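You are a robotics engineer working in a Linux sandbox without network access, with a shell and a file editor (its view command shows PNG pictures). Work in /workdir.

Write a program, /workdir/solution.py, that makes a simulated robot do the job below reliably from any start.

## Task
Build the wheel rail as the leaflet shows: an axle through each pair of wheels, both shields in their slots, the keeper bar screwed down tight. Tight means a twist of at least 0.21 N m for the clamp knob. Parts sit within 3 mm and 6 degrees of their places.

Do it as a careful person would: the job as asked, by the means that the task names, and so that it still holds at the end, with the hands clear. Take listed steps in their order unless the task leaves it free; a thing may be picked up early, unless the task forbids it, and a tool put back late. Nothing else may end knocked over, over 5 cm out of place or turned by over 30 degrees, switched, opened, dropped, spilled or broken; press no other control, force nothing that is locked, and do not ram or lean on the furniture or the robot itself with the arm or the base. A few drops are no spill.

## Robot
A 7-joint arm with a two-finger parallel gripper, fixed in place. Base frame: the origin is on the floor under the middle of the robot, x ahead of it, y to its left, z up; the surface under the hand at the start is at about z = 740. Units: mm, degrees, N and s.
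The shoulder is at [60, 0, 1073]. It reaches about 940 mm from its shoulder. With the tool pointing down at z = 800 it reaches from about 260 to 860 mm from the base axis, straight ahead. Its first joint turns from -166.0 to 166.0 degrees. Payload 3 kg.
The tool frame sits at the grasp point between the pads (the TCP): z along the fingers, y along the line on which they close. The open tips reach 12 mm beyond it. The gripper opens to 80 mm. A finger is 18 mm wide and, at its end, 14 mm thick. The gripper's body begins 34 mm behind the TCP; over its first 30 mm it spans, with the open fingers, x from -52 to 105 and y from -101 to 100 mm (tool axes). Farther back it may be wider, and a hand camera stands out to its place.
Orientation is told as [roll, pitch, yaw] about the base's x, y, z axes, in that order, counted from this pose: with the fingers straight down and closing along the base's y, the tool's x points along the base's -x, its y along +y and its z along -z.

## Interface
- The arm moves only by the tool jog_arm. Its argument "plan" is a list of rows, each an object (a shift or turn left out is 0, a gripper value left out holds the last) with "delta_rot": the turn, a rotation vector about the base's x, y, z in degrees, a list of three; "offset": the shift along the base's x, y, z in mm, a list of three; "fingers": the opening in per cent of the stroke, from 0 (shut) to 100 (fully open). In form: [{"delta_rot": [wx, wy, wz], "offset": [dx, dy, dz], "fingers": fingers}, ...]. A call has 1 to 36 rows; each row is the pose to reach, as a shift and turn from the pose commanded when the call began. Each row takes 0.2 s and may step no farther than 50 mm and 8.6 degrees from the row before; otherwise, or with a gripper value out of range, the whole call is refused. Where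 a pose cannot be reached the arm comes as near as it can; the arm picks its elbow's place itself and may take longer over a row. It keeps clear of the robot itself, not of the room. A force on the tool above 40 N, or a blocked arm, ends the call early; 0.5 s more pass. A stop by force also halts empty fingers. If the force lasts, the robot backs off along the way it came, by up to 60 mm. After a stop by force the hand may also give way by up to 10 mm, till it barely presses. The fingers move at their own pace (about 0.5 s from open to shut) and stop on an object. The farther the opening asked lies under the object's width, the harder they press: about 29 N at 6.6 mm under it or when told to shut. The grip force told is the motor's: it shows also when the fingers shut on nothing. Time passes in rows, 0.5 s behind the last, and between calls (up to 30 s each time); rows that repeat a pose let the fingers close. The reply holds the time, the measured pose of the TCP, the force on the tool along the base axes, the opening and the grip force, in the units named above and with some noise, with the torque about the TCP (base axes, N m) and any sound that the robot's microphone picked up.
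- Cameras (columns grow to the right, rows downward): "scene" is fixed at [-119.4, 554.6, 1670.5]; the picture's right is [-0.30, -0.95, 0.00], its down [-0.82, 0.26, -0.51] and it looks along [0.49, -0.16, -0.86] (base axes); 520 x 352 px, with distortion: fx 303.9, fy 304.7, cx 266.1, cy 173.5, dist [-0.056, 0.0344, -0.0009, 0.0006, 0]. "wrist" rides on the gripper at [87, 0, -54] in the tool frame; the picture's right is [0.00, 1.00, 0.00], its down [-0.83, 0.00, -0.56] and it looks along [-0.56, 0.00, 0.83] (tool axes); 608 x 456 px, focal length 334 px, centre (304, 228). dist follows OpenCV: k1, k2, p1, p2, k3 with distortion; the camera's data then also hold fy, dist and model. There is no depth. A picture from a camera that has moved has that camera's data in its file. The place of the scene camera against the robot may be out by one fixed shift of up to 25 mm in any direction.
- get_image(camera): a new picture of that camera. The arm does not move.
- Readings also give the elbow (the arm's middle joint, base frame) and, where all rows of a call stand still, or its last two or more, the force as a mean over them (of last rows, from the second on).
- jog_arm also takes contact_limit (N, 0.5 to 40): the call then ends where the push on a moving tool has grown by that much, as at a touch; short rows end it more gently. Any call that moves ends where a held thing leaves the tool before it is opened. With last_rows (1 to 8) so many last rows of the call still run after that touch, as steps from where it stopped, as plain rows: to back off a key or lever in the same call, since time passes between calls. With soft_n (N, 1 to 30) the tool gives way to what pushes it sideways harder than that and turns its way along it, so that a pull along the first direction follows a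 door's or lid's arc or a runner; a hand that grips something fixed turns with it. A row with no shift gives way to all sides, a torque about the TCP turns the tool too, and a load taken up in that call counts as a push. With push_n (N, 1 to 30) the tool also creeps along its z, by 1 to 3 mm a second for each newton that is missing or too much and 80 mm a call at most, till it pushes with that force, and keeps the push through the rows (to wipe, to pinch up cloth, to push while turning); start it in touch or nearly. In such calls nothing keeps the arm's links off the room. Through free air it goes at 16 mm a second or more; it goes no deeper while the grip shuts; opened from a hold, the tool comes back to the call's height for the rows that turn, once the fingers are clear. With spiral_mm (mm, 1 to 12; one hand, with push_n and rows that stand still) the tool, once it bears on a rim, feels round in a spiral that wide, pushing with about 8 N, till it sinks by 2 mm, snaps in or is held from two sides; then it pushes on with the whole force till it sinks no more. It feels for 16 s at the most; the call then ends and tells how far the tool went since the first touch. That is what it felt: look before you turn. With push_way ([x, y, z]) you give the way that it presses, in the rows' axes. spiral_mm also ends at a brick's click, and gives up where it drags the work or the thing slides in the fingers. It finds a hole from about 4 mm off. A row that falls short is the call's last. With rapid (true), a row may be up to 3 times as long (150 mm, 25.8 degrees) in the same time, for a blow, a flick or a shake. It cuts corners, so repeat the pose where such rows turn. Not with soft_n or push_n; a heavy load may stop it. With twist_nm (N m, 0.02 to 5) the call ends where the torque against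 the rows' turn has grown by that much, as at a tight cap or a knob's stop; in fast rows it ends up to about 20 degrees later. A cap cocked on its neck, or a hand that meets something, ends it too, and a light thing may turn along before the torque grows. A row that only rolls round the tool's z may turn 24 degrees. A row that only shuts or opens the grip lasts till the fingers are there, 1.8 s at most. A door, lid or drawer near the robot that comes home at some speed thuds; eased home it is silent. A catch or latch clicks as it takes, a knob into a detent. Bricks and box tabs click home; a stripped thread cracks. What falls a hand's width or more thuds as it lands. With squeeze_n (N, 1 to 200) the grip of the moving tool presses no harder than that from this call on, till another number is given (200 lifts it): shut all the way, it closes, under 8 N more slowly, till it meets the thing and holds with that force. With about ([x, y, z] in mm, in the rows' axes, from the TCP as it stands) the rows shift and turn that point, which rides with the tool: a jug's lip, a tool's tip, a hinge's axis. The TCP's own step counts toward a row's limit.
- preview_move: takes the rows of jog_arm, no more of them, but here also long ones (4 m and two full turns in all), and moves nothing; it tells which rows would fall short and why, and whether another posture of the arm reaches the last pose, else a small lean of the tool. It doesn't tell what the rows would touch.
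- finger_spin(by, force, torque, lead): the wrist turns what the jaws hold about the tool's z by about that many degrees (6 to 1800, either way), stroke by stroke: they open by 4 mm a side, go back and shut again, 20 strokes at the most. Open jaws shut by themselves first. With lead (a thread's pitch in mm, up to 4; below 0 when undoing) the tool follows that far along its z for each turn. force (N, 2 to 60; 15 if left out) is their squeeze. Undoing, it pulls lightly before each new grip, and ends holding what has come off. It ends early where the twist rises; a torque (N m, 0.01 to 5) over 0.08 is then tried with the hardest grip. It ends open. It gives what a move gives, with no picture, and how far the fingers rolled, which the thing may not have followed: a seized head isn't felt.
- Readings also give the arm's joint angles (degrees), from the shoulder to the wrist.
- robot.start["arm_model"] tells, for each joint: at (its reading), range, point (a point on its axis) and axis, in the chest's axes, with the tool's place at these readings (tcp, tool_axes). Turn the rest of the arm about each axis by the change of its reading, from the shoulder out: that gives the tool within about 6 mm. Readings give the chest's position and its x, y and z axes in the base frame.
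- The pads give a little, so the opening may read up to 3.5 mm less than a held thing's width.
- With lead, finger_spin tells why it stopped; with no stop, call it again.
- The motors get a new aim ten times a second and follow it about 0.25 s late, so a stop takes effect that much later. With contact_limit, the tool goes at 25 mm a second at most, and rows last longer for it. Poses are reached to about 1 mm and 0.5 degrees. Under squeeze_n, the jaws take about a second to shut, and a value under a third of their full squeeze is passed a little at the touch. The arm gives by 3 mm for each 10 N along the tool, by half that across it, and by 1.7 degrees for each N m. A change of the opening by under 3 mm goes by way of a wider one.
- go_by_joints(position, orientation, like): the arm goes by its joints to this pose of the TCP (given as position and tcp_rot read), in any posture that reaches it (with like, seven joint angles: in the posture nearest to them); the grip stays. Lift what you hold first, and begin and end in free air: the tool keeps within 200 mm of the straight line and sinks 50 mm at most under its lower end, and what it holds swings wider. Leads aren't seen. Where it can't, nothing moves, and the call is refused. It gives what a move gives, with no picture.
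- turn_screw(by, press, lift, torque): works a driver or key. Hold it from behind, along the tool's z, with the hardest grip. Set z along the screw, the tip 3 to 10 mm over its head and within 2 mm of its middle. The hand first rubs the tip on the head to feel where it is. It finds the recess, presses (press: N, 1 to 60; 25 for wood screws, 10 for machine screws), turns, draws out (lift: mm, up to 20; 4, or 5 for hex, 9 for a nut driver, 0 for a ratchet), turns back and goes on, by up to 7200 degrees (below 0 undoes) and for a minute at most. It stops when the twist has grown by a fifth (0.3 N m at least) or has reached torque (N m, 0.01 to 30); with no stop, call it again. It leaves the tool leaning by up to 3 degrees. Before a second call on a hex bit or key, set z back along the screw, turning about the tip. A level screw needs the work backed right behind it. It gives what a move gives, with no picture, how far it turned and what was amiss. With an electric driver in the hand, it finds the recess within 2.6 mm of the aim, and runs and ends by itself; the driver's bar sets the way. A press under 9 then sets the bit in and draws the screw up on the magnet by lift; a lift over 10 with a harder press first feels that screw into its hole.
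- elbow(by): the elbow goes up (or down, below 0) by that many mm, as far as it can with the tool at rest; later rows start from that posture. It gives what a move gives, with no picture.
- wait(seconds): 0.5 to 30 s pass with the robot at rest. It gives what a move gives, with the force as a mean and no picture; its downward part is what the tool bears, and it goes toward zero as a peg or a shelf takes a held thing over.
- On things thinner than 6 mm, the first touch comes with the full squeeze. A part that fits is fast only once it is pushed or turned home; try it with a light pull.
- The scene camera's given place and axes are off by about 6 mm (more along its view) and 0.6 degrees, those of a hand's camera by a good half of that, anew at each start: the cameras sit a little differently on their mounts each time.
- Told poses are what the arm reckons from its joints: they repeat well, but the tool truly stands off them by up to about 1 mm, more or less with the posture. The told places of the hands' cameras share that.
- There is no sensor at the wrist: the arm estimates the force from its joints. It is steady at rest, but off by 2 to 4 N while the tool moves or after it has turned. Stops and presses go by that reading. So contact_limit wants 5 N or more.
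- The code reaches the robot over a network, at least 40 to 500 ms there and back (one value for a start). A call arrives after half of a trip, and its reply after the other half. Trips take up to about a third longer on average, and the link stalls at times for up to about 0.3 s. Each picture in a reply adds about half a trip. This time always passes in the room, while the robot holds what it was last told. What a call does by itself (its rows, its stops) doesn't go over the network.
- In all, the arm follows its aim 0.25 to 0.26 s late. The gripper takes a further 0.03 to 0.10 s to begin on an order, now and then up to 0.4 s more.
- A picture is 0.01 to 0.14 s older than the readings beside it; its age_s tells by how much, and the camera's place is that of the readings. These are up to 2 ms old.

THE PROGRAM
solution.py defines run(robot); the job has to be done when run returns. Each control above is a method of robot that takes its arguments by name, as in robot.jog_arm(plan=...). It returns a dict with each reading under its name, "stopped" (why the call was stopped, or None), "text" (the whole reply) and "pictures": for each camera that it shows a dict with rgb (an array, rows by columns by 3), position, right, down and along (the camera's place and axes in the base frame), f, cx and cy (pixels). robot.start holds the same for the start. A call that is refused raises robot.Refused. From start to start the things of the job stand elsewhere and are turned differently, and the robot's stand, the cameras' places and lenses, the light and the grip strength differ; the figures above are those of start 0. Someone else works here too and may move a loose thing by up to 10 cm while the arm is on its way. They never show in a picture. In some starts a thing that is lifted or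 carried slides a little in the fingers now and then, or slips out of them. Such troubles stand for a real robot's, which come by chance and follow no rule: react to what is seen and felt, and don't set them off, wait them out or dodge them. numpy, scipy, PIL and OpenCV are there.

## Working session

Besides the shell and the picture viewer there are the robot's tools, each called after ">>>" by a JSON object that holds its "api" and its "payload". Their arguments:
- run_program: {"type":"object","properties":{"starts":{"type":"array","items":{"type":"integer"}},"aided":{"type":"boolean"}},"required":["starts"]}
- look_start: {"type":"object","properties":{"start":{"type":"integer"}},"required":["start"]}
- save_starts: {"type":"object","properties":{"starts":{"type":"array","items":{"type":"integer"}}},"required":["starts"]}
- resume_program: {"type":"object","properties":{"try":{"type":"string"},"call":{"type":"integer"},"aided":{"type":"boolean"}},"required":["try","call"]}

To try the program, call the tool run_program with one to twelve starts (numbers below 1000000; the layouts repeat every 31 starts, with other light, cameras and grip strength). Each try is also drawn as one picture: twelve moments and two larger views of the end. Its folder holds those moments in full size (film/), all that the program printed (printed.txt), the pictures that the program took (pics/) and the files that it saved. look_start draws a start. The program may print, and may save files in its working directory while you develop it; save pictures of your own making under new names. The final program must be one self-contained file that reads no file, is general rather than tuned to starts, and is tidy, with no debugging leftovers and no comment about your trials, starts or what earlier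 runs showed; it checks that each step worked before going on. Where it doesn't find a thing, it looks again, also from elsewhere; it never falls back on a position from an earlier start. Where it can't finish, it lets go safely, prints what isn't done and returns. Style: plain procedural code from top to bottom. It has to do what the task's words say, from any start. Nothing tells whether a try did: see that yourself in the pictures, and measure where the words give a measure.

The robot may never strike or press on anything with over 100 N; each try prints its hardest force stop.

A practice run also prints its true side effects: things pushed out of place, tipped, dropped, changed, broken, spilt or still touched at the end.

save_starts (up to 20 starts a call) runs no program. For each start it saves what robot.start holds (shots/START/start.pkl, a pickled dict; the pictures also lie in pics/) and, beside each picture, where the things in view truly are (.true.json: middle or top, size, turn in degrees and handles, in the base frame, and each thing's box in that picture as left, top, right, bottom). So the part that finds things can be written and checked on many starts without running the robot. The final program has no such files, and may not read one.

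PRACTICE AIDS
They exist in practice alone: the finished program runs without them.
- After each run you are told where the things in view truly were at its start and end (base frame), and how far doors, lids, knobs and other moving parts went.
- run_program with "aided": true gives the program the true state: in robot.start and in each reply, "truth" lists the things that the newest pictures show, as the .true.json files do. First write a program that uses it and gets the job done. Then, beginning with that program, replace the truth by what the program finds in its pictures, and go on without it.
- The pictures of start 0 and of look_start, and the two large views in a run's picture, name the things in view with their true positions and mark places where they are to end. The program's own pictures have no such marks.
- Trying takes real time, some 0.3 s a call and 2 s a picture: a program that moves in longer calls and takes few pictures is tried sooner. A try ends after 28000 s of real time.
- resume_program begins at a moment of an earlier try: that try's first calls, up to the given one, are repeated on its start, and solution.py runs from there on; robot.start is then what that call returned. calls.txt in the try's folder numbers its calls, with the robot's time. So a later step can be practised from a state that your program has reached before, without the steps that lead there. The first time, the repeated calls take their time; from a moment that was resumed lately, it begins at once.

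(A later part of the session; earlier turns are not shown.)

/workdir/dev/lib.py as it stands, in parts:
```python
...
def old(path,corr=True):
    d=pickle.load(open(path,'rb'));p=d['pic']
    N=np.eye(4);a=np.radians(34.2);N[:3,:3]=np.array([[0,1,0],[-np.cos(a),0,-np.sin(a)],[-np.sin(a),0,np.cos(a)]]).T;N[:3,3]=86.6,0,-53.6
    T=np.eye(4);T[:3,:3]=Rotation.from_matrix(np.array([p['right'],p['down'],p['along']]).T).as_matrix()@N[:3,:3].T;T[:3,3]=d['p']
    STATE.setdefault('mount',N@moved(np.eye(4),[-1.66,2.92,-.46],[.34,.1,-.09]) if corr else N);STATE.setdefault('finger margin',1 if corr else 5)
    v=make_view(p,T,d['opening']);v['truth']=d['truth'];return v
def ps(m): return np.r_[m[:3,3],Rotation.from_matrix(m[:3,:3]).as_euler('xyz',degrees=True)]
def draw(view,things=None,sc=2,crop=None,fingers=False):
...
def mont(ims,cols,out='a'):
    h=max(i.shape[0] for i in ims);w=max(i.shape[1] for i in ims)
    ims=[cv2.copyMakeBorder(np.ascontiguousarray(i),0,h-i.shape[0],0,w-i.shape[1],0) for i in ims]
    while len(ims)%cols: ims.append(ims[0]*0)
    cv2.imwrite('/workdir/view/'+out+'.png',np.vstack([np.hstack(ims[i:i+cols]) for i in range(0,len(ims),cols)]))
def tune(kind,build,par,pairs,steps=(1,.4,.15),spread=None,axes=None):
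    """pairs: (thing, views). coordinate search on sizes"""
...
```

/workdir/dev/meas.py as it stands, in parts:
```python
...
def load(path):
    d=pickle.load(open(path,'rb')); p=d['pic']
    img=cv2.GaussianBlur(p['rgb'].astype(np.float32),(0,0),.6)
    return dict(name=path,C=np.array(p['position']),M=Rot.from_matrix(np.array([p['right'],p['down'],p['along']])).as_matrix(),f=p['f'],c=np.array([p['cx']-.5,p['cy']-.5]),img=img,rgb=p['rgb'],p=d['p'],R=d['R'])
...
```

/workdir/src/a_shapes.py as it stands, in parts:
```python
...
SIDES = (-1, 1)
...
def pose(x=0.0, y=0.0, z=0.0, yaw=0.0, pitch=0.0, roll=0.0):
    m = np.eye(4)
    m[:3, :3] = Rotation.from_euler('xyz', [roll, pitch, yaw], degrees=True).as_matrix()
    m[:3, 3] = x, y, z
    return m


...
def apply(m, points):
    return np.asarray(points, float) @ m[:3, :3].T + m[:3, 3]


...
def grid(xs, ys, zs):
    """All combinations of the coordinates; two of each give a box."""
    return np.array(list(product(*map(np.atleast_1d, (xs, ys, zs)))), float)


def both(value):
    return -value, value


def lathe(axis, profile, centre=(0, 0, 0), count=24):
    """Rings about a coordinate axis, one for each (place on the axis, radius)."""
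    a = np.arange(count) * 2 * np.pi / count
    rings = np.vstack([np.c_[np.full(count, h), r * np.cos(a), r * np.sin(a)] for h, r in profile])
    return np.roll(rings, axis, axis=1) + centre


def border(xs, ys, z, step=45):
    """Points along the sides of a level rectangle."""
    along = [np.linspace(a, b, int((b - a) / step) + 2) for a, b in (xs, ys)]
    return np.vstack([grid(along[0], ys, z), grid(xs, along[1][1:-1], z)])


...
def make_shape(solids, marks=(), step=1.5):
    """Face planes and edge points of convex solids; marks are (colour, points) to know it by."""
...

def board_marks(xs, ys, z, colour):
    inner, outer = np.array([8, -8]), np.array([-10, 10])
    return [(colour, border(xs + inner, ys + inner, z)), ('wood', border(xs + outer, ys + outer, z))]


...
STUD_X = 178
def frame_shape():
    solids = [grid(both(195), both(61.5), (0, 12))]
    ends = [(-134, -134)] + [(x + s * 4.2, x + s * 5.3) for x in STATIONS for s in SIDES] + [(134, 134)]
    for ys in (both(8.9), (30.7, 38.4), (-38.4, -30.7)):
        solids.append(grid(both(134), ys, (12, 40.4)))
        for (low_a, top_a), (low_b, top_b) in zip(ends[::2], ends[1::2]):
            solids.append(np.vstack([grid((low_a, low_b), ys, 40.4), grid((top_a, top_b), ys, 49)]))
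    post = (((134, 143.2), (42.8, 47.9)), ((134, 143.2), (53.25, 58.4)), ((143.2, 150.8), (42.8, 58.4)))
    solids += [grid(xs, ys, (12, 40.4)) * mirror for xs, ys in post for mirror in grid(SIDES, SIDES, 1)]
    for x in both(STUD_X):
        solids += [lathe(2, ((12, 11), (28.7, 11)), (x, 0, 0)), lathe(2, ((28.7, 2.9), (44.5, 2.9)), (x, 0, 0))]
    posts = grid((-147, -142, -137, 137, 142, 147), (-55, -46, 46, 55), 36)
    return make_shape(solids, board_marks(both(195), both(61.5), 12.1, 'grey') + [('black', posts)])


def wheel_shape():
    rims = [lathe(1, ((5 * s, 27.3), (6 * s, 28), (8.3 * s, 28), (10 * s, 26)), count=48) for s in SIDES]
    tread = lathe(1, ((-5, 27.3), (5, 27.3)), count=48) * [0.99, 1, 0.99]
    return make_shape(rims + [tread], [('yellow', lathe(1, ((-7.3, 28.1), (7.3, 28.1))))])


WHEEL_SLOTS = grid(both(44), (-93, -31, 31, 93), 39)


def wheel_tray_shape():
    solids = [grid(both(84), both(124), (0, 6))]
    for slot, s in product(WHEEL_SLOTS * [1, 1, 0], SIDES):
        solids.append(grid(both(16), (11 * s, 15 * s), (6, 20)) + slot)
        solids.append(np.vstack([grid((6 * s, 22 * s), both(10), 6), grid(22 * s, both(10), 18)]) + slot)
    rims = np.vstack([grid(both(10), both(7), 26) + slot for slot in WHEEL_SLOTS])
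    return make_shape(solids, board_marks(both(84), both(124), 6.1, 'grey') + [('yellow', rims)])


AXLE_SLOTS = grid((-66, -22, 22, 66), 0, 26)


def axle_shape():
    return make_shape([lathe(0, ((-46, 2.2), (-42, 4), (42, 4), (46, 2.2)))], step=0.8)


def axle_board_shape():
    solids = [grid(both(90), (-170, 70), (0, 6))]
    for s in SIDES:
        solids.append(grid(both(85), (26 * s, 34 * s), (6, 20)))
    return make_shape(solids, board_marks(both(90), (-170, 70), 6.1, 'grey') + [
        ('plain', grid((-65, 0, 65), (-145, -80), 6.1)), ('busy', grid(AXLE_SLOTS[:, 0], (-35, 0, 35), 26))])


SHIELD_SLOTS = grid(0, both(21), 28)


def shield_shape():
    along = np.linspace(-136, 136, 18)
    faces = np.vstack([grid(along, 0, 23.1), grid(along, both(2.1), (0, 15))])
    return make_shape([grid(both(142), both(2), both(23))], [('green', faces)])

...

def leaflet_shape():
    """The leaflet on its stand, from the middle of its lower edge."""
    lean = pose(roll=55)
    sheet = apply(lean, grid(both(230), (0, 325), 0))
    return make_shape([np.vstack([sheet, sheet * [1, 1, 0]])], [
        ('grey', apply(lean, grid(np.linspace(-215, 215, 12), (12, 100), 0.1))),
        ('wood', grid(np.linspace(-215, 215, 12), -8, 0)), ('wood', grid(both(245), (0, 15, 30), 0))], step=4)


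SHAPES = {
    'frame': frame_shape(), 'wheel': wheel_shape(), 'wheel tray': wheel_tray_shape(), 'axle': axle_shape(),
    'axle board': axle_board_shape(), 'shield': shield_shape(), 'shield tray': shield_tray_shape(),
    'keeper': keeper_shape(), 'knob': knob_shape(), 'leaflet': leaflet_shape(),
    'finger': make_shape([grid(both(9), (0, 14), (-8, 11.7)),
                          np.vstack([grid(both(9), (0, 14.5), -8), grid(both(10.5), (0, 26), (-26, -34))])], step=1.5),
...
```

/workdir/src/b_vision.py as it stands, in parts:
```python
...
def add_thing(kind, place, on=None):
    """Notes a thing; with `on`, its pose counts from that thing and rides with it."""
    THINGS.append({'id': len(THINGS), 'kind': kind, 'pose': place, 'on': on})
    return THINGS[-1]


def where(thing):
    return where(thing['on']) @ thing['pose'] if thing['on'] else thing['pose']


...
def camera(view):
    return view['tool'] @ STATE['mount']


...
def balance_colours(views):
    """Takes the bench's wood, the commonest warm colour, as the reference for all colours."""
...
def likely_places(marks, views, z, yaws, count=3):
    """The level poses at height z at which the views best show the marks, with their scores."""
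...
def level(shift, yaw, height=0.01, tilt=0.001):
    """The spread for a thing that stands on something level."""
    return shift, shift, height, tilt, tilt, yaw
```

View /workdir/view/a.png

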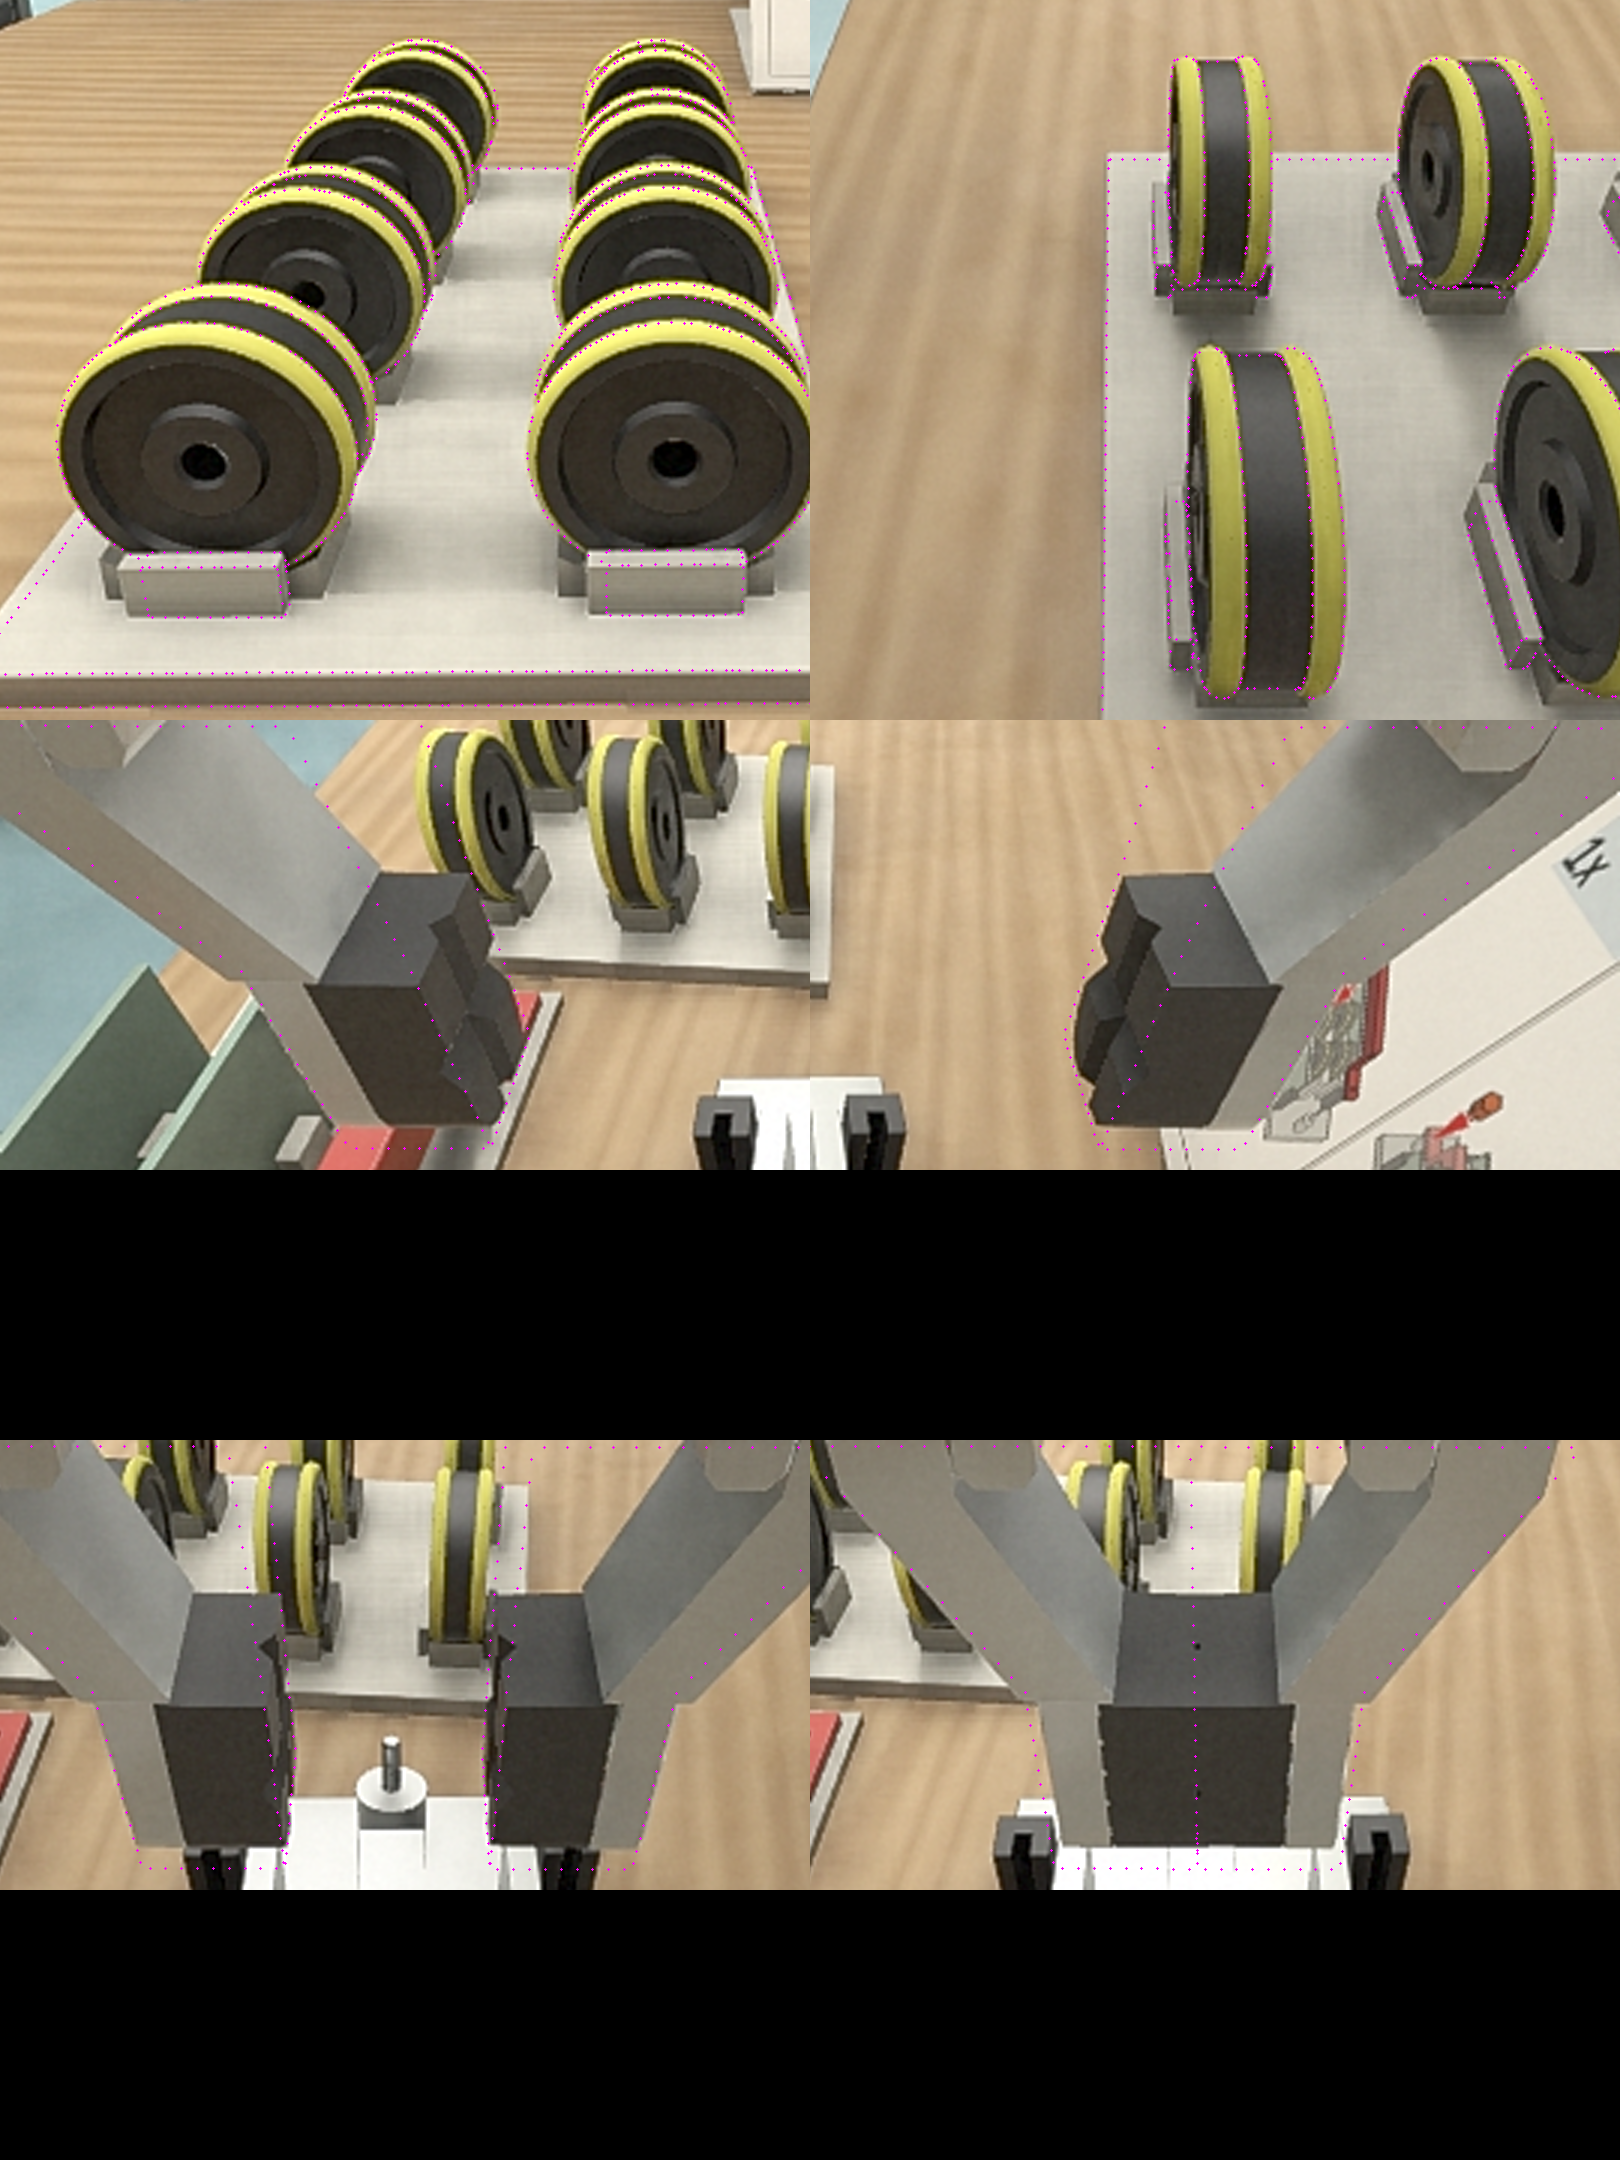

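```bash
cd /workdir && cat > dev/t.py <<'E'
exec(open('dev/lib.py').read())
STATE['mount'],F=pickle.load(open('dev/m2.pkl','rb'));z=F[2,3]
W=[old(f'runs/006_start2/w{i}.pkl') for i in range(4)]
tr=add_thing('wheel tray',pose(216.4,589.4,z,-44.9))
ws=[add_thing('wheel',pose(*s),tr) for s in WHEEL_SLOTS]
def tray(X0,X1,Y0,Y1,t,cx,c0,c1,ch,rx,ry,rh):
    solids = [grid((X0,X1),(Y0,Y1), (0, t))]
    for slot, s in product(WHEEL_SLOTS * [1, 1, 0], SIDES):
        solids.append(grid(both(cx), (c0 * s, c1 * s), (t, ch)) + slot)
        solids.append(np.vstack([grid((3 * s, rx * s), both(ry), t), grid(rx * s, both(ry), rh)]) + slot)
    return solids
tune('wheel tray',tray,dict(X0=-84,X1=84,Y0=-120,Y1=120,t=8,cx=15,c0=10.6,c1=14.6,ch=20,rx=21,ry=9,rh=18),[(tr,W)],(.5,.3,.15),level(1,.5))
for w in ws[::3]: fit(w,W,level(2,2,2));print(ps(w['pose']))
THINGS.clear()
A=[old(f'runs/006_start2/a{i}.pkl') for i in range(4)]+[old('runs/008_start2/kn1.pkl')]
ab=add_thing('axle board',pose(797.25,203.9,z,-57.63))
ax=[add_thing('axle',pose(*s,90),ab) for s in AXLE_SLOTS]
def board(X,Y0,Y1,t,rx,r0,r1,rt,n0,n1,nt):
    return [grid(both(X),(Y0,Y1),(0,t))]+[grid(both(rx),(r0*s,r1*s),(t,rt)) for s in SIDES]+[grid((n0,n1),(r0,r1),(rt,nt))*m+[x,0,0] for x in AXLE_SLOTS[:,0] for m in grid(SIDES,SIDES,1)]
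tune('axle board',board,dict(X=90,Y0=-170,Y1=70,t=6,rx=85,r0=26,r1=34,rt=21,n0=5,n1=9,nt=25),[(ab,A)],spread=level(1,.5))
for w in ax: print(fit(w,A,level(2,2,2)),ps(w['pose']))
ims=[draw(A[0],sc=2.5,crop=(130,220,450,400))]
THINGS.clear()
B=[old(f'runs/006_start2/b{i}.pkl') for i in range(5)]+W[1:3]
st=add_thing('shield tray',pose(342.3,285.5,z,-41.92))
sh=[add_thing('shield',pose(*s),st) for s in SHIELD_SLOTS]
ke=add_thing('keeper',pose(385.9,333.8,z+5,138.03))
def stray(X,Y0,Y1,t,b0,b1,c0,c1,bt):
    return [grid(both(X),(Y0,Y1),(0,t))]+[grid((b0,b1),(c0,c1),(t,bt))*m+[0,y,0] for y in (-21,21) for m in grid(SIDES,SIDES,1)]
tune('shield tray',stray,dict(X=200,Y0=-34.5,Y1=88,t=5,b0=90,b1=110,c0=2.6,c1=9,bt=21),[(st,B)],spread=level(1,.5))
tune('shield',lambda x,y,z:[grid(both(x),both(y),both(z))],dict(x=142,y=2,z=23),[(s,B) for s in sh],(.2,.1,.1),spread=level(1,.5,1))
def keeper(bx,by,b0,b1,l0,l1,ly,lt,f0,f1,fy,ft,r):
    solids = [grid(both(bx), both(by), (b0, b1))]
    for s in SIDES:
        solids += [grid((l0 * s, l1 * s), both(ly), (0, lt)), grid((f0 * s, f1 * s), both(fy), (0, ft)),
                   lathe(2, ((3, r), (ft+.15, r)), (STUD_X * s, 0, 0))]
    return solids
K=old('runs/008_start2/ax1.pkl')
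tune('keeper',keeper,dict(bx=146,by=7.8,b0=21,b1=37.6,l0=142,l1=148,ly=8,lt=31,f0=148,f1=192,fy=11,ft=4,r=3.7),[(ke,B+[K])],spread=level(1,.5))
ims+=[draw(K,[ke],sc=2.5,crop=(150,276,470,456)),draw(W[1],sc=2.5,crop=(288,276,608,456)),draw(B[0],sc=1.3,crop=(0,110,608,456))]
THINGS.clear()
N=[old(f'runs/008_start2/kn{i}.pkl') for i in range(3)]
kn=add_thing('knob',pose(553,78,z,7));print(fit(kn,N,level(3,10)))
H=old('runs/011_start2/k1.pkl');k2=add_thing('knob',H['tool']@pose(z=23,roll=180));print(fit(k2,[H],level(2,3,2)),ps(inv(H['tool'])@where(k2)))
def knob(r0,r1,r2,r3,r4,z0,z1,rn):
    a = np.radians(np.arange(-30, 31, 7.5))
    radius = np.array([r4,r3,r2,r1,r0,r1,r2,r3,r4]);xy=np.c_[radius * np.cos(a), radius * np.sin(a)]
    parts=[np.vstack([xy[i:j],[0,0]]) for i,j in ((0,3),(2,7),(6,9))]
    return [apply(pose(yaw=yaw), np.vstack([np.c_[l, np.full(len(l), z)] for z in (z0,z1)])) for yaw in range(0, 360, 60) for l in parts] + [lathe(2, ((0, rn), (z0, rn)))]
tune('knob',knob,dict(r0=14.5,r1=14.1,r2=13.1,r3=12.1,r4=11.7,z0=10,z1=23,rn=7.5),[(kn,N),(k2,[H])],(.4,.2,.1),spread=level(1,2,.2))
ims+=[draw(N[1],sc=5,crop=(220,250,380,340)),draw(H,sc=2.5,crop=(140,20,460,200))]
mont(ims,2)
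E
time python dev/t.py
```

```text
wheel tray {'X0': -85.15, 'X1': 85.0, 'Y0': -119.85, 'Y1': 120.15, 't': 8, 'cx': 14.85, 'c0': 10.75, 'c1': 14.6, 'ch': 20, 'rx': 20.8, 'ry': 10.0, 'rh': 18.55}
   [215.98 589.96 739.56   0.     0.   -44.87] 0.87
[-42.62 -93.43  39.38   0.     0.     0.05]
[-42.73  93.28  39.3    0.    -0.     0.02]
[45.66 31.09 39.38 -0.    0.    0.06]
axle board {'X': 90.0, 'Y0': -170.05, 'Y1': 69.85, 't': 8.4, 'rx': 85.25, 'r0': 26.15, 'r1': 33.85, 'rt': 22.55, 'n0': 4.55, 'n1': 8.25, 'nt': 26.85}
   [796.94 203.69 739.56  -0.     0.   -57.67] 0.88
0.742603550295858 [-66.4   -0.19  26.92   0.     0.    89.74]
0.8141361256544503 [-22.47   0.21  25.95   0.     0.    89.95]
0.8301886792452831 [21.71  0.01 26.13 -0.    0.   89.85]
0.8689320388349514 [65.92  0.01 26.22 -0.    0.   90.02]
shield tray {'X': 199.75, 'Y0': -34.8, 'Y1': 81.0, 't': 5.25, 'b0': 90.1, 'b1': 109.25, 'c0': 2.6, 'c1': 9.6, 'bt': 21.15}
   [342.51 285.31 739.56   0.     0.   -41.97] 0.84
shield {'x': 141.6, 'y': 1.8, 'z': 22.9}
   [ -0.06 -21.04  28.56   0.     0.     0.04] 0.96
   [-0.05 21.15 28.33  0.    0.    0.04] 0.97
keeper {'bx': 144.15, 'by': 7.65, 'b0': 21.85, 'b1': 37.75, 'l0': 143.3, 'l1': 146.55, 'ly': 6.85, 'lt': 29.75, 'f0': 146.5, 'f1': 192, 'fy': 10.85, 'ft': 4.7, 'r': 3.7}
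   [386.56 333.64 744.56  -0.     0.   138.02] 0.88
0.6581818181818182
0.6777777777777778 [ -0.82   0.03  23.47 180.     0.     0.13]
knob {'r0': 14.7, 'r1': 14.1, 'r2': 12.3, 'r3': 12.5, 'r4': 11.7, 'z0': 10.5, 'z1': 23.2, 'rn': 7.8}
   [552.79  77.63 739.59  -0.    -0.     6.76] 0.69
   [661.12 302.3  778.73   0.    -0.11 -10.55] 0.71
real	0m41.129s
user	1m9.259s
sys	0m0.283s
```

View /workdir/view/a.png

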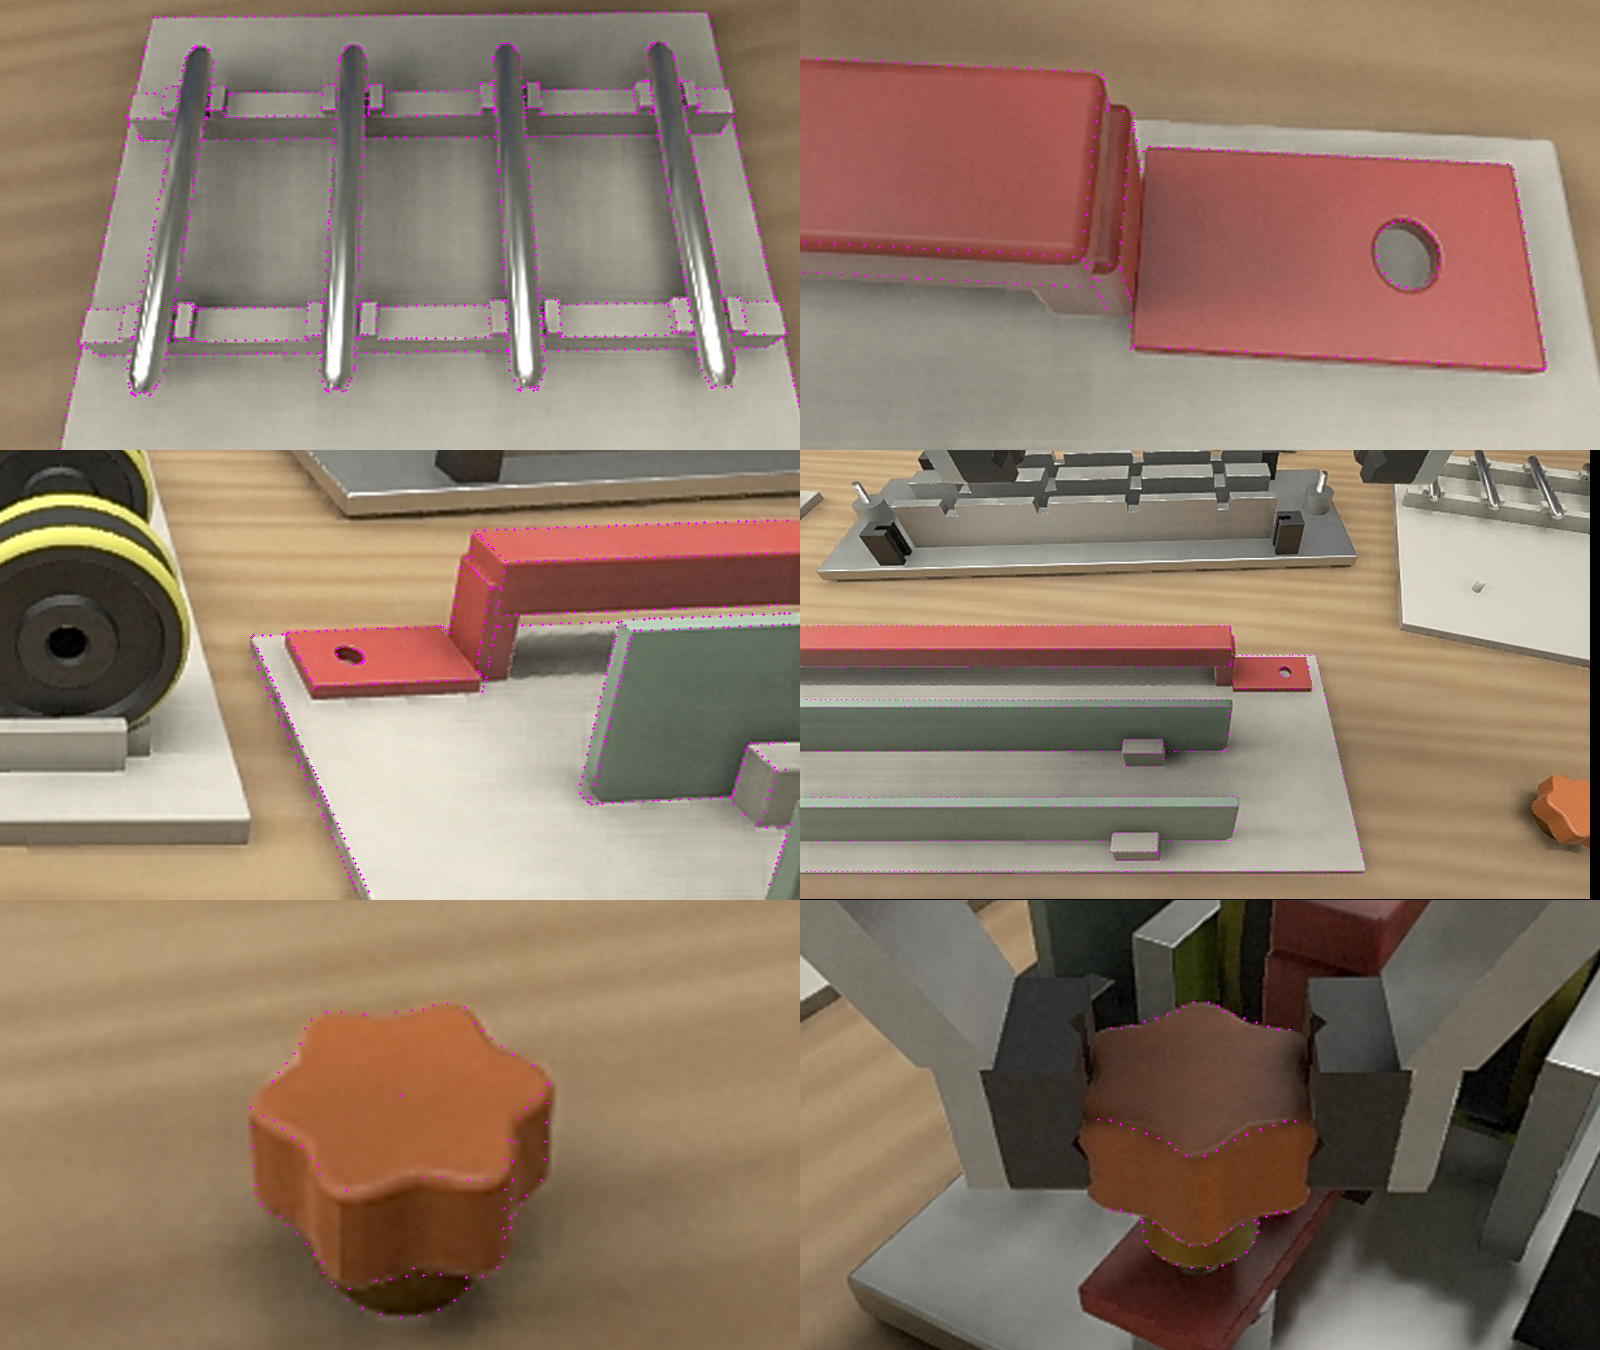

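```bash
cd /workdir && python - <<'E'
import re
s=open('src/a_shapes.py').read()
a=s.index('def wheel_shape');b=s.index('def leaflet_shape')
s=s[:a]+'''def wheel_shape():
    rim = np.array([(4.9, 26.8), (6.2, 27.8), (7.5, 27.9), (8.8, 27.5), (9.7, 26.8), (10, 25.2)])
    solids = [lathe(1, rim * [s, 1], count=48) for s in SIDES] + [lathe(1, ((-4.9, 26.6), (4.9, 26.6)), count=48)]
    return make_shape(solids, [('yellow', lathe(1, ((-7.5, 28), (7.5, 28))))])


WHEEL_SLOTS = grid(both(44), (-93, -31, 31, 93), 39.3)


def wheel_tray_shape():
    solids = [grid(both(85), both(120), (0, 8))]
    for slot, s in product(WHEEL_SLOTS * [1, 1, 0], SIDES):
        solids.append(grid(both(15), (10.7 * s, 14.7 * s), (8, 20)) + slot)
        solids.append(np.vstack([grid((3 * s, 21 * s), both(10), 8), grid(21 * s, both(10), 18.5)]) + slot)
    rims = np.vstack([grid(both(10), both(7), 26) + slot for slot in WHEEL_SLOTS])
    return make_shape(solids, board_marks(both(85), both(120), 8.1) + [('yellow', rims)])


AXLE_SLOTS = grid((-66, -22, 22, 66), 0, 26.3)


def axle_shape():
    return make_shape([lathe(0, ((-46, 2.2), (-42, 4), (42, 4), (46, 2.2)))], step=0.8)


def axle_board_shape():
    solids = [grid(both(90), (-170, 70), (0, 8.3))] + [grid(both(85), (26 * s, 34 * s), (8.3, 22.4)) for s in SIDES]
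    for x, mirror in product(AXLE_SLOTS[:, 0], grid(SIDES, SIDES, 1)):
        solids.append(grid((4.5, 8.3), (26, 34), (22.4, 27)) * mirror + [x, 0, 0])
    return make_shape(solids, board_marks(both(90), (-170, 70), 8.4) + [
        ('plain', grid((-65, 0, 65), (-145, -80), 8.4)), ('busy', grid(AXLE_SLOTS[:, 0], (-35, 0, 35), 26))])


SHIELD_SLOTS = grid(0, both(21), 28.3)


def shield_shape():
    along = np.linspace(-136, 136, 18)
    faces = np.vstack([grid(along, 0, 23.1), grid(along, both(2.1), (0, 15))])
    return make_shape([grid(both(141.7), both(1.9), both(23))], [('green', faces)])


def shield_tray_shape():
    solids = [grid(both(200), (-35, 81), (0, 5.2))]
    for y, mirror in product(SHIELD_SLOTS[:, 1], grid(SIDES, SIDES, 1)):
        solids.append(grid((90, 109.5), (2.6, 9.6), (5.2, 21.2)) * mirror + [0, y, 0])
    shields = grid(np.linspace(-130, 130, 8), SHIELD_SLOTS[:, 1], 45)
    return make_shape(solids, board_marks(both(200), (-35, 81), 5.3) + [('green', shields)])


def keeper_shape():
    solids = [grid(both(144), both(7.7), (21.8, 37.7))]
    for s in SIDES:
        solids += [grid((136 * s, 146.5 * s), both(7.7), (0, 30)), grid((146.5 * s, 192 * s), both(10.9), (0, 4.5)),
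                   lathe(2, ((3, 3.7), (4.65, 3.7)), (STUD_X * s, 0, 0))]
    top = np.vstack([grid(np.linspace(-140, 140, 15), both(3), 37.8), grid((-187, -163, 163, 187), both(6), 4.6)])
    return make_shape(solids, [('red', top)])


def knob_shape():
    outline = ((14.6, 0.4), (13.9, 1.9), (11.2, 4.6))
    lobe = np.vstack([grid(x, both(y), (10.4, 23.1)) for x, y in outline])
    solids = [apply(pose(yaw=yaw), lobe) for yaw in range(0, 360, 60)]
    solids += [lathe(2, ((10.4, 12.1), (23.1, 12.1))), lathe(2, ((0, 7.8), (10.4, 7.8)))]
    return make_shape(solids, [('orange', lathe(2, ((23.2, 4), (23.2, 9)), count=6))], step=0.8)


'''+s[b:]
s=s.replace("def board_marks(xs, ys, z, colour):","def board_marks(xs, ys, z):").replace("[(colour, border(xs + inner","[('grey', border(xs + inner").replace("12.1, 'grey')","12.1)")
open('src/a_shapes.py','w').write(s)
E
cat > dev/t.py <<'E'
exec(open('dev/lib.py').read())
import json
ims=[]
for s in (0,4,5,9,12,15,20,26):
    STATE.clear();THINGS.clear()
    V=[old(f'runs/012_start{s}/sv{i}.pkl',False) for i in range(3)]
    balance_colours(V);print(s,STATE['cast'])
    for k,span,n in (('frame',180,1),('wheel tray',180,1),('axle board',360,1),('shield tray',360,1),('keeper',180,1),('knob',3,3),('leaflet',360,1)):
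        t0=time.time();L=likely_places(SHAPES[k]['marks'],V,740,range(-135,span-135,3),n)
        for sc,p in L:
            t=add_thing(k,p);sh=fit(t,V,level(8,4 if k!='knob' else 30))
            print('  ',k,round(sc,2),ps(p)[[0,1,5]],round(sh,2),ps(where(t))[[0,1,5]],round(time.time()-t0,1))
    if s in(0,4): ims+=[draw(v,sc=.9) for v in V[::-1]]
mont(ims,3)
E
python dev/t.py
```

```text
0 [ 0.05 -0.11  4.8 ]
   frame 0.85 [468. 480. -39.] 0.54 [468.79 479.86 -40.05] 0.3
   wheel tray 0.85 [156. 644. -60.] 0.54 [155.99 644.29 -60.16] 0.2
   axle board 0.96 [636. 204. -42.] 0.55 [640.39 204.51 -42.24] 0.2
   shield tray 0.89 [304. 300. -45.] 0.59 [300.78 301.63 -44.77] 0.2
   keeper 0.92 [388. 388. -42.] 0.73 [389.45 387.84 -40.29] 0.1
   knob 0.96 [ 800.  272. -135.] 0.53 [ 803.9   273.02 -143.59] 0.0
   knob 0.93 [ 672.  -20. -135.] 0.75 [ 676.65  -23.39 -118.46] 0.0
   knob 0.89 [ 588.  760. -135.] 0.34 [ 590.24  764.33 -136.2 ] 0.1
   leaflet 0.88 [340. 376. 135.] 0.15 [333.83 378.68 135.08] 0.2
4 [ 0.06 -0.12  4.82]
   frame 0.76 [568. 464. -39.] 0.5 [569.53 460.1  -39.02] 0.3
   wheel tray 0.65 [280. 708. -48.] 0.48 [280.53 712.35 -49.18] 0.2
   axle board 0.95 [732. 196. -45.] 0.58 [734.35 192.19 -44.82] 0.2
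   shield tray 0.77 [352. 300. -42.] 0.46 [353.81 297.18 -42.35] 0.2
   keeper 0.96 [400. 344. -42.] 0.8 [398.3  344.94 -42.29] 0.1
   knob 0.96 [ 528.  308. -135.] 0.51 [ 529.04  305.82 -127.9 ] 0.0
   knob 0.93 [ 784.   72. -135.] 0.67 [ 790.6    69.61 -145.16] 0.0
   knob 0.37 [ 808.   68. -135.] 0.17 [ 807.39   69.06 -133.37] 0.1
   leaflet 0.88 [340. 260. -42.] 0.27 [349.49 253.96 -42.5 ] 0.2
5 [-0.03 -0.04  4.8 ]
   frame 0.76 [548. 456. -51.] 0.6 [546.36 460.89 -49.86] 0.3
   wheel tray 0.8 [184. 592. -42.] 0.44 [183.68 593.12 -41.83] 0.2
   axle board 0.96 [692. 156. -45.] 0.59 [693.79 157.53 -43.58] 0.2
   shield tray 0.75 [364. 300. -48.] 0.47 [364.48 300.18 -46.65] 0.2
   keeper 0.92 [412. 344. -45.] 0.51 [411.05 344.17 -47.18] 0.1
   knob 0.95 [ 884.  144. -135.] 0.5 [ 889.34  145.43 -128.69] 0.0
   knob 0.92 [ 548.  288. -135.] 0.58 [ 548.47  286.2  -148.68] 0.0
   knob 0.29 [-392. -992. -135.] 0.0 [-392. -992. -135.] 0.1
   leaflet 0.85 [476. 444. -51.] 0.26 [477.95 452.05 -50.93] 0.2
9 [ 0.05 -0.16  4.92]
   frame 0.83 [696. -20. -93.] 0.61 [695.24 -17.67 -92.36] 0.3
   wheel tray 0.77 [620. 300. -84.] 0.52 [623.72 293.19 -84.38] 0.2
   axle board 0.73 [ 728. -364.  -93.] 0.62 [ 725.59 -364.51  -92.77] 0.2
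   shield tray 0.72 [500. -32. -93.] 0.61 [501.88 -36.4  -93.45] 0.2
   keeper 0.95 [568. -36. -93.] 0.67 [570.11 -41.   -93.19] 0.1
   knob 0.92 [ 644. -308. -135.] 0.5 [ 648.05 -307.66 -125.  ] 0.0
   knob 0.3 [ 960.   44. -135.] 0.0 [ 962.71   52.   -137.36] 0.0
   knob 0.29 [-392. -992. -135.] 0.0 [-392. -992. -135.] 0.0
   leaflet 0.88 [464. -52. -93.] 0.36 [465.53 -58.01 -93.65] 0.2
12 [-0.   -0.02  4.84]
   frame 0.82 [536. 504. -48.] 0.61 [537.7  505.02 -49.28] 0.3
   wheel tray 0.83 [196. 660. -21.] 0.54 [200.05 662.54 -20.87] 0.2
   axle board 0.91 [736. 212. -42.] 0.61 [741.04 215.2  -43.7 ] 0.2
   shield tray 0.89 [368. 300. -45.] 0.64 [365.53 301.64 -44.97] 0.2
   keeper 0.91 [436. 428. -45.] 0.69 [436.95 429.4  -46.75] 0.1
   knob 0.96 [ 864.  244. -135.] 0.6 [ 870.48  246.13 -128.21] 0.0
   knob 0.93 [ 820.   68. -135.] 0.79 [ 825.1    69.68 -150.32] 0.0
   knob 0.32 [ 888.  248. -135.] 0.29 [ 890.54  252.79 -143.97] 0.1
   leaflet 0.85 [496. 456. -48.] 0.32 [504.2  457.36 -49.22] 0.2
15 [ 0.05 -0.13  4.83]
   frame 0.73 [520. 552. -36.] 0.52 [520.45 555.12 -35.12] 0.2
   wheel tray 0.76 [212. 704. -54.] 0.55 [216.95 706.61 -54.64] 0.2
   axle board 0.8 [760. 264. -39.] 0.56 [762.59 268.27 -38.81] 0.2
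   shield tray 0.76 [356. 368. -45.] 0.38 [354.81 370.57 -43.53] 0.2
   keeper 0.95 [396. 416. -45.] 0.53 [396.47 416.55 -45.41] 0.1
   knob 0.92 [ 520.  180. -135.] 0.56 [ 521.38  182.8  -127.27] 0.0
   knob 0.92 [ 616.   68. -135.] 0.51 [ 622.04   70.44 -135.48] 0.0
   knob 0.29 [-392. -992. -135.] 0.0 [-392. -992. -135.] 0.0
   leaflet 0.86 [300. 372. -45.] 0.31 [301.5  372.89 -44.43] 0.2
20 [ 0.01 -0.12  4.67]
   frame 0.83 [480. 492. -51.] 0.68 [480.36 491.96 -49.34] 0.3
   wheel tray 0.8 [240. 744. -39.] 0.61 [241.17 746.74 -37.87] 0.2
   axle board 0.78 [740. 280. -51.] 0.67 [745.16 280.2  -50.54] 0.2
   shield tray 0.75 [304. 336. -45.] 0.51 [301.91 336.49 -44.04] 0.2
   keeper 0.96 [328. 416. -48.] 0.71 [330.73 413.95 -48.7 ] 0.1
   knob 0.96 [ 640.  268. -135.] 0.43 [ 639.84  268.98 -138.88] 0.0
   knob 0.92 [ 544.  148. -135.] 0.71 [ 546.11  147.36 -114.57] 0.0
   knob 0.29 [-392. -992. -135.] 0.0 [-392. -992. -135.] 0.0
   leaflet 0.8 [292. 292. -45.] 0.24 [294.3  296.29 -44.75] 0.2
26 [ 0.02 -0.08  4.87]
   frame 0.83 [456. 412. -45.] 0.58 [455.65 414.86 -45.93] 0.3
   wheel tray 0.85 [200. 692. -78.] 0.6 [200.82 692.53 -78.98] 0.2
   axle board 0.95 [700. 168. -45.] 0.66 [702.39 162.94 -44.85] 0.2
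   shield tray 0.71 [328. 280. -48.] 0.53 [325.9  283.91 -47.08] 0.2
   keeper 0.94 [376. 328. -48.] 0.6 [373.96 325.81 -48.06] 0.1
   knob 0.96 [ 516.   44. -135.] 0.57 [ 515.04   43.6  -117.88] 0.0
   knob 0.93 [ 732.  604. -135.] 0.82 [ 737.37  607.17 -131.14] 0.0
   knob 0.93 [ 800.  264. -135.] 0.46 [ 799.7   262.19 -129.26] 0.1
   leaflet 0.89 [396. 388. -45.] 0.32 [397.35 391.22 -45.68] 0.2
```

View /workdir/view/a.png

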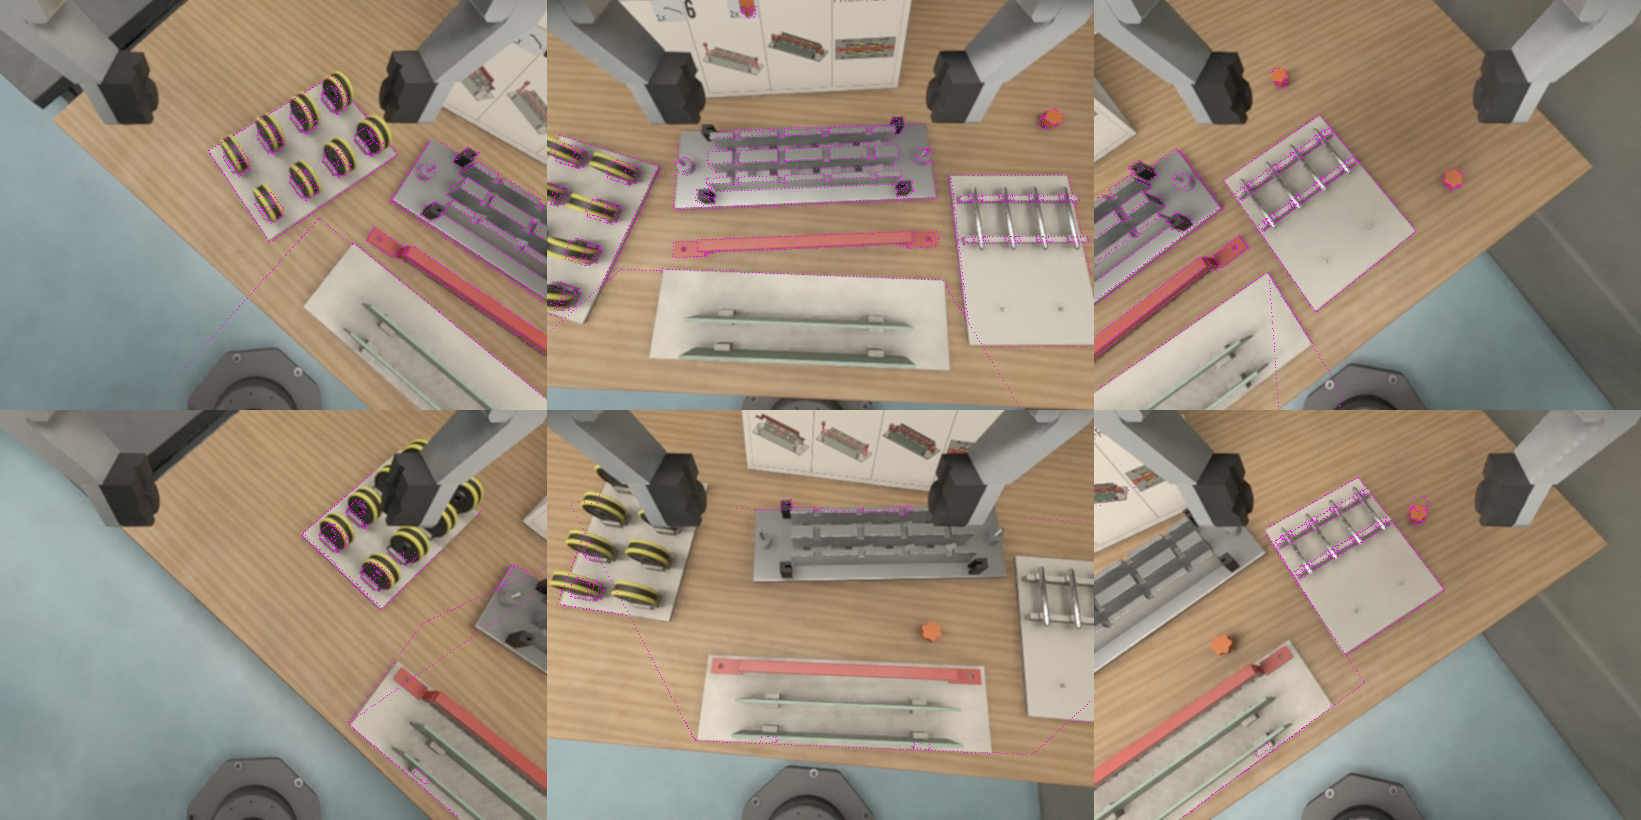

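```bash
cd /workdir && cat > dev/t.py <<'E'
exec(open('dev/lib.py').read())
def hit(v,x,y,z):
    c=camera(v);d=c[:3,:3]@np.r_[(np.array([607-x,455-y])-v['centre'])/v['f'],1];return c[:3,3]+d*(z-c[2,3])/d[2]
v=old('runs/012_start12/sv1.pkl',False);a,b=hit(v,141/.9,63/.9,742),hit(v,395/.9,65/.9,742);print(a,b,norm(a-b))
STATE['mount'],F=pickle.load(open('dev/m2.pkl','rb'));z=F[2,3];STATE['finger margin']=1
V=[old(f'runs/006_start2/{n}.pkl') for n in 'leaf1 leaf2 leaf3 w0 w1 a0 a1 f0'.split()]+[old('runs/008_start2/ke2.pkl')]
balance_colours(V)
lean=pose(roll=55);w=norm(a-b)/2
M=[('grey', apply(lean, grid(np.linspace(-w+10, w-10, 12), (12, 100), 0.1))),('wood', grid(np.linspace(-w, w, 12), -8, 0)), ('wood', grid(both(w+15), (0, 15, 30), 0))]
L=likely_places(M,V,z,range(-90,0,3));print([(s,ps(p)) for s,p in L])
t=add_thing('leaflet',L[0][1]);add_thing('frame',F)
def leaf(w,h,d,t):
    return [np.vstack([grid(both(w),0,(0,t)),grid(both(w),d,(0,h))])]
tune('leaflet',leaf,dict(w=w,h=266,d=186,t=2),[(t,V)],(4,1,.5),level(8,3))
mont([draw(v,[t],.85) for v in V],3)
E
python dev/t.py
```

```text
[460.5  747.82 742.  ] [768.76 444.44 742.  ] 432.5088196819167
[(np.float64(0.9183333333333333), array([592.  , 536.  , 739.55,   0.  ,   0.  , -48.  ])), (np.float64(0.87), array([612.  , 520.  , 739.55,   0.  ,   0.  , -45.  ])), (np.float64(0.8397619047619048), array([472.  , 380.  , 739.55,   0.  ,   0.  , -39.  ]))]
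leaflet {'w': np.float64(216.25), 'h': 272, 'd': 179.5, 't': 5.0}
   [588.28 541.01 739.56  -0.    -0.   -46.36] 0.5
```

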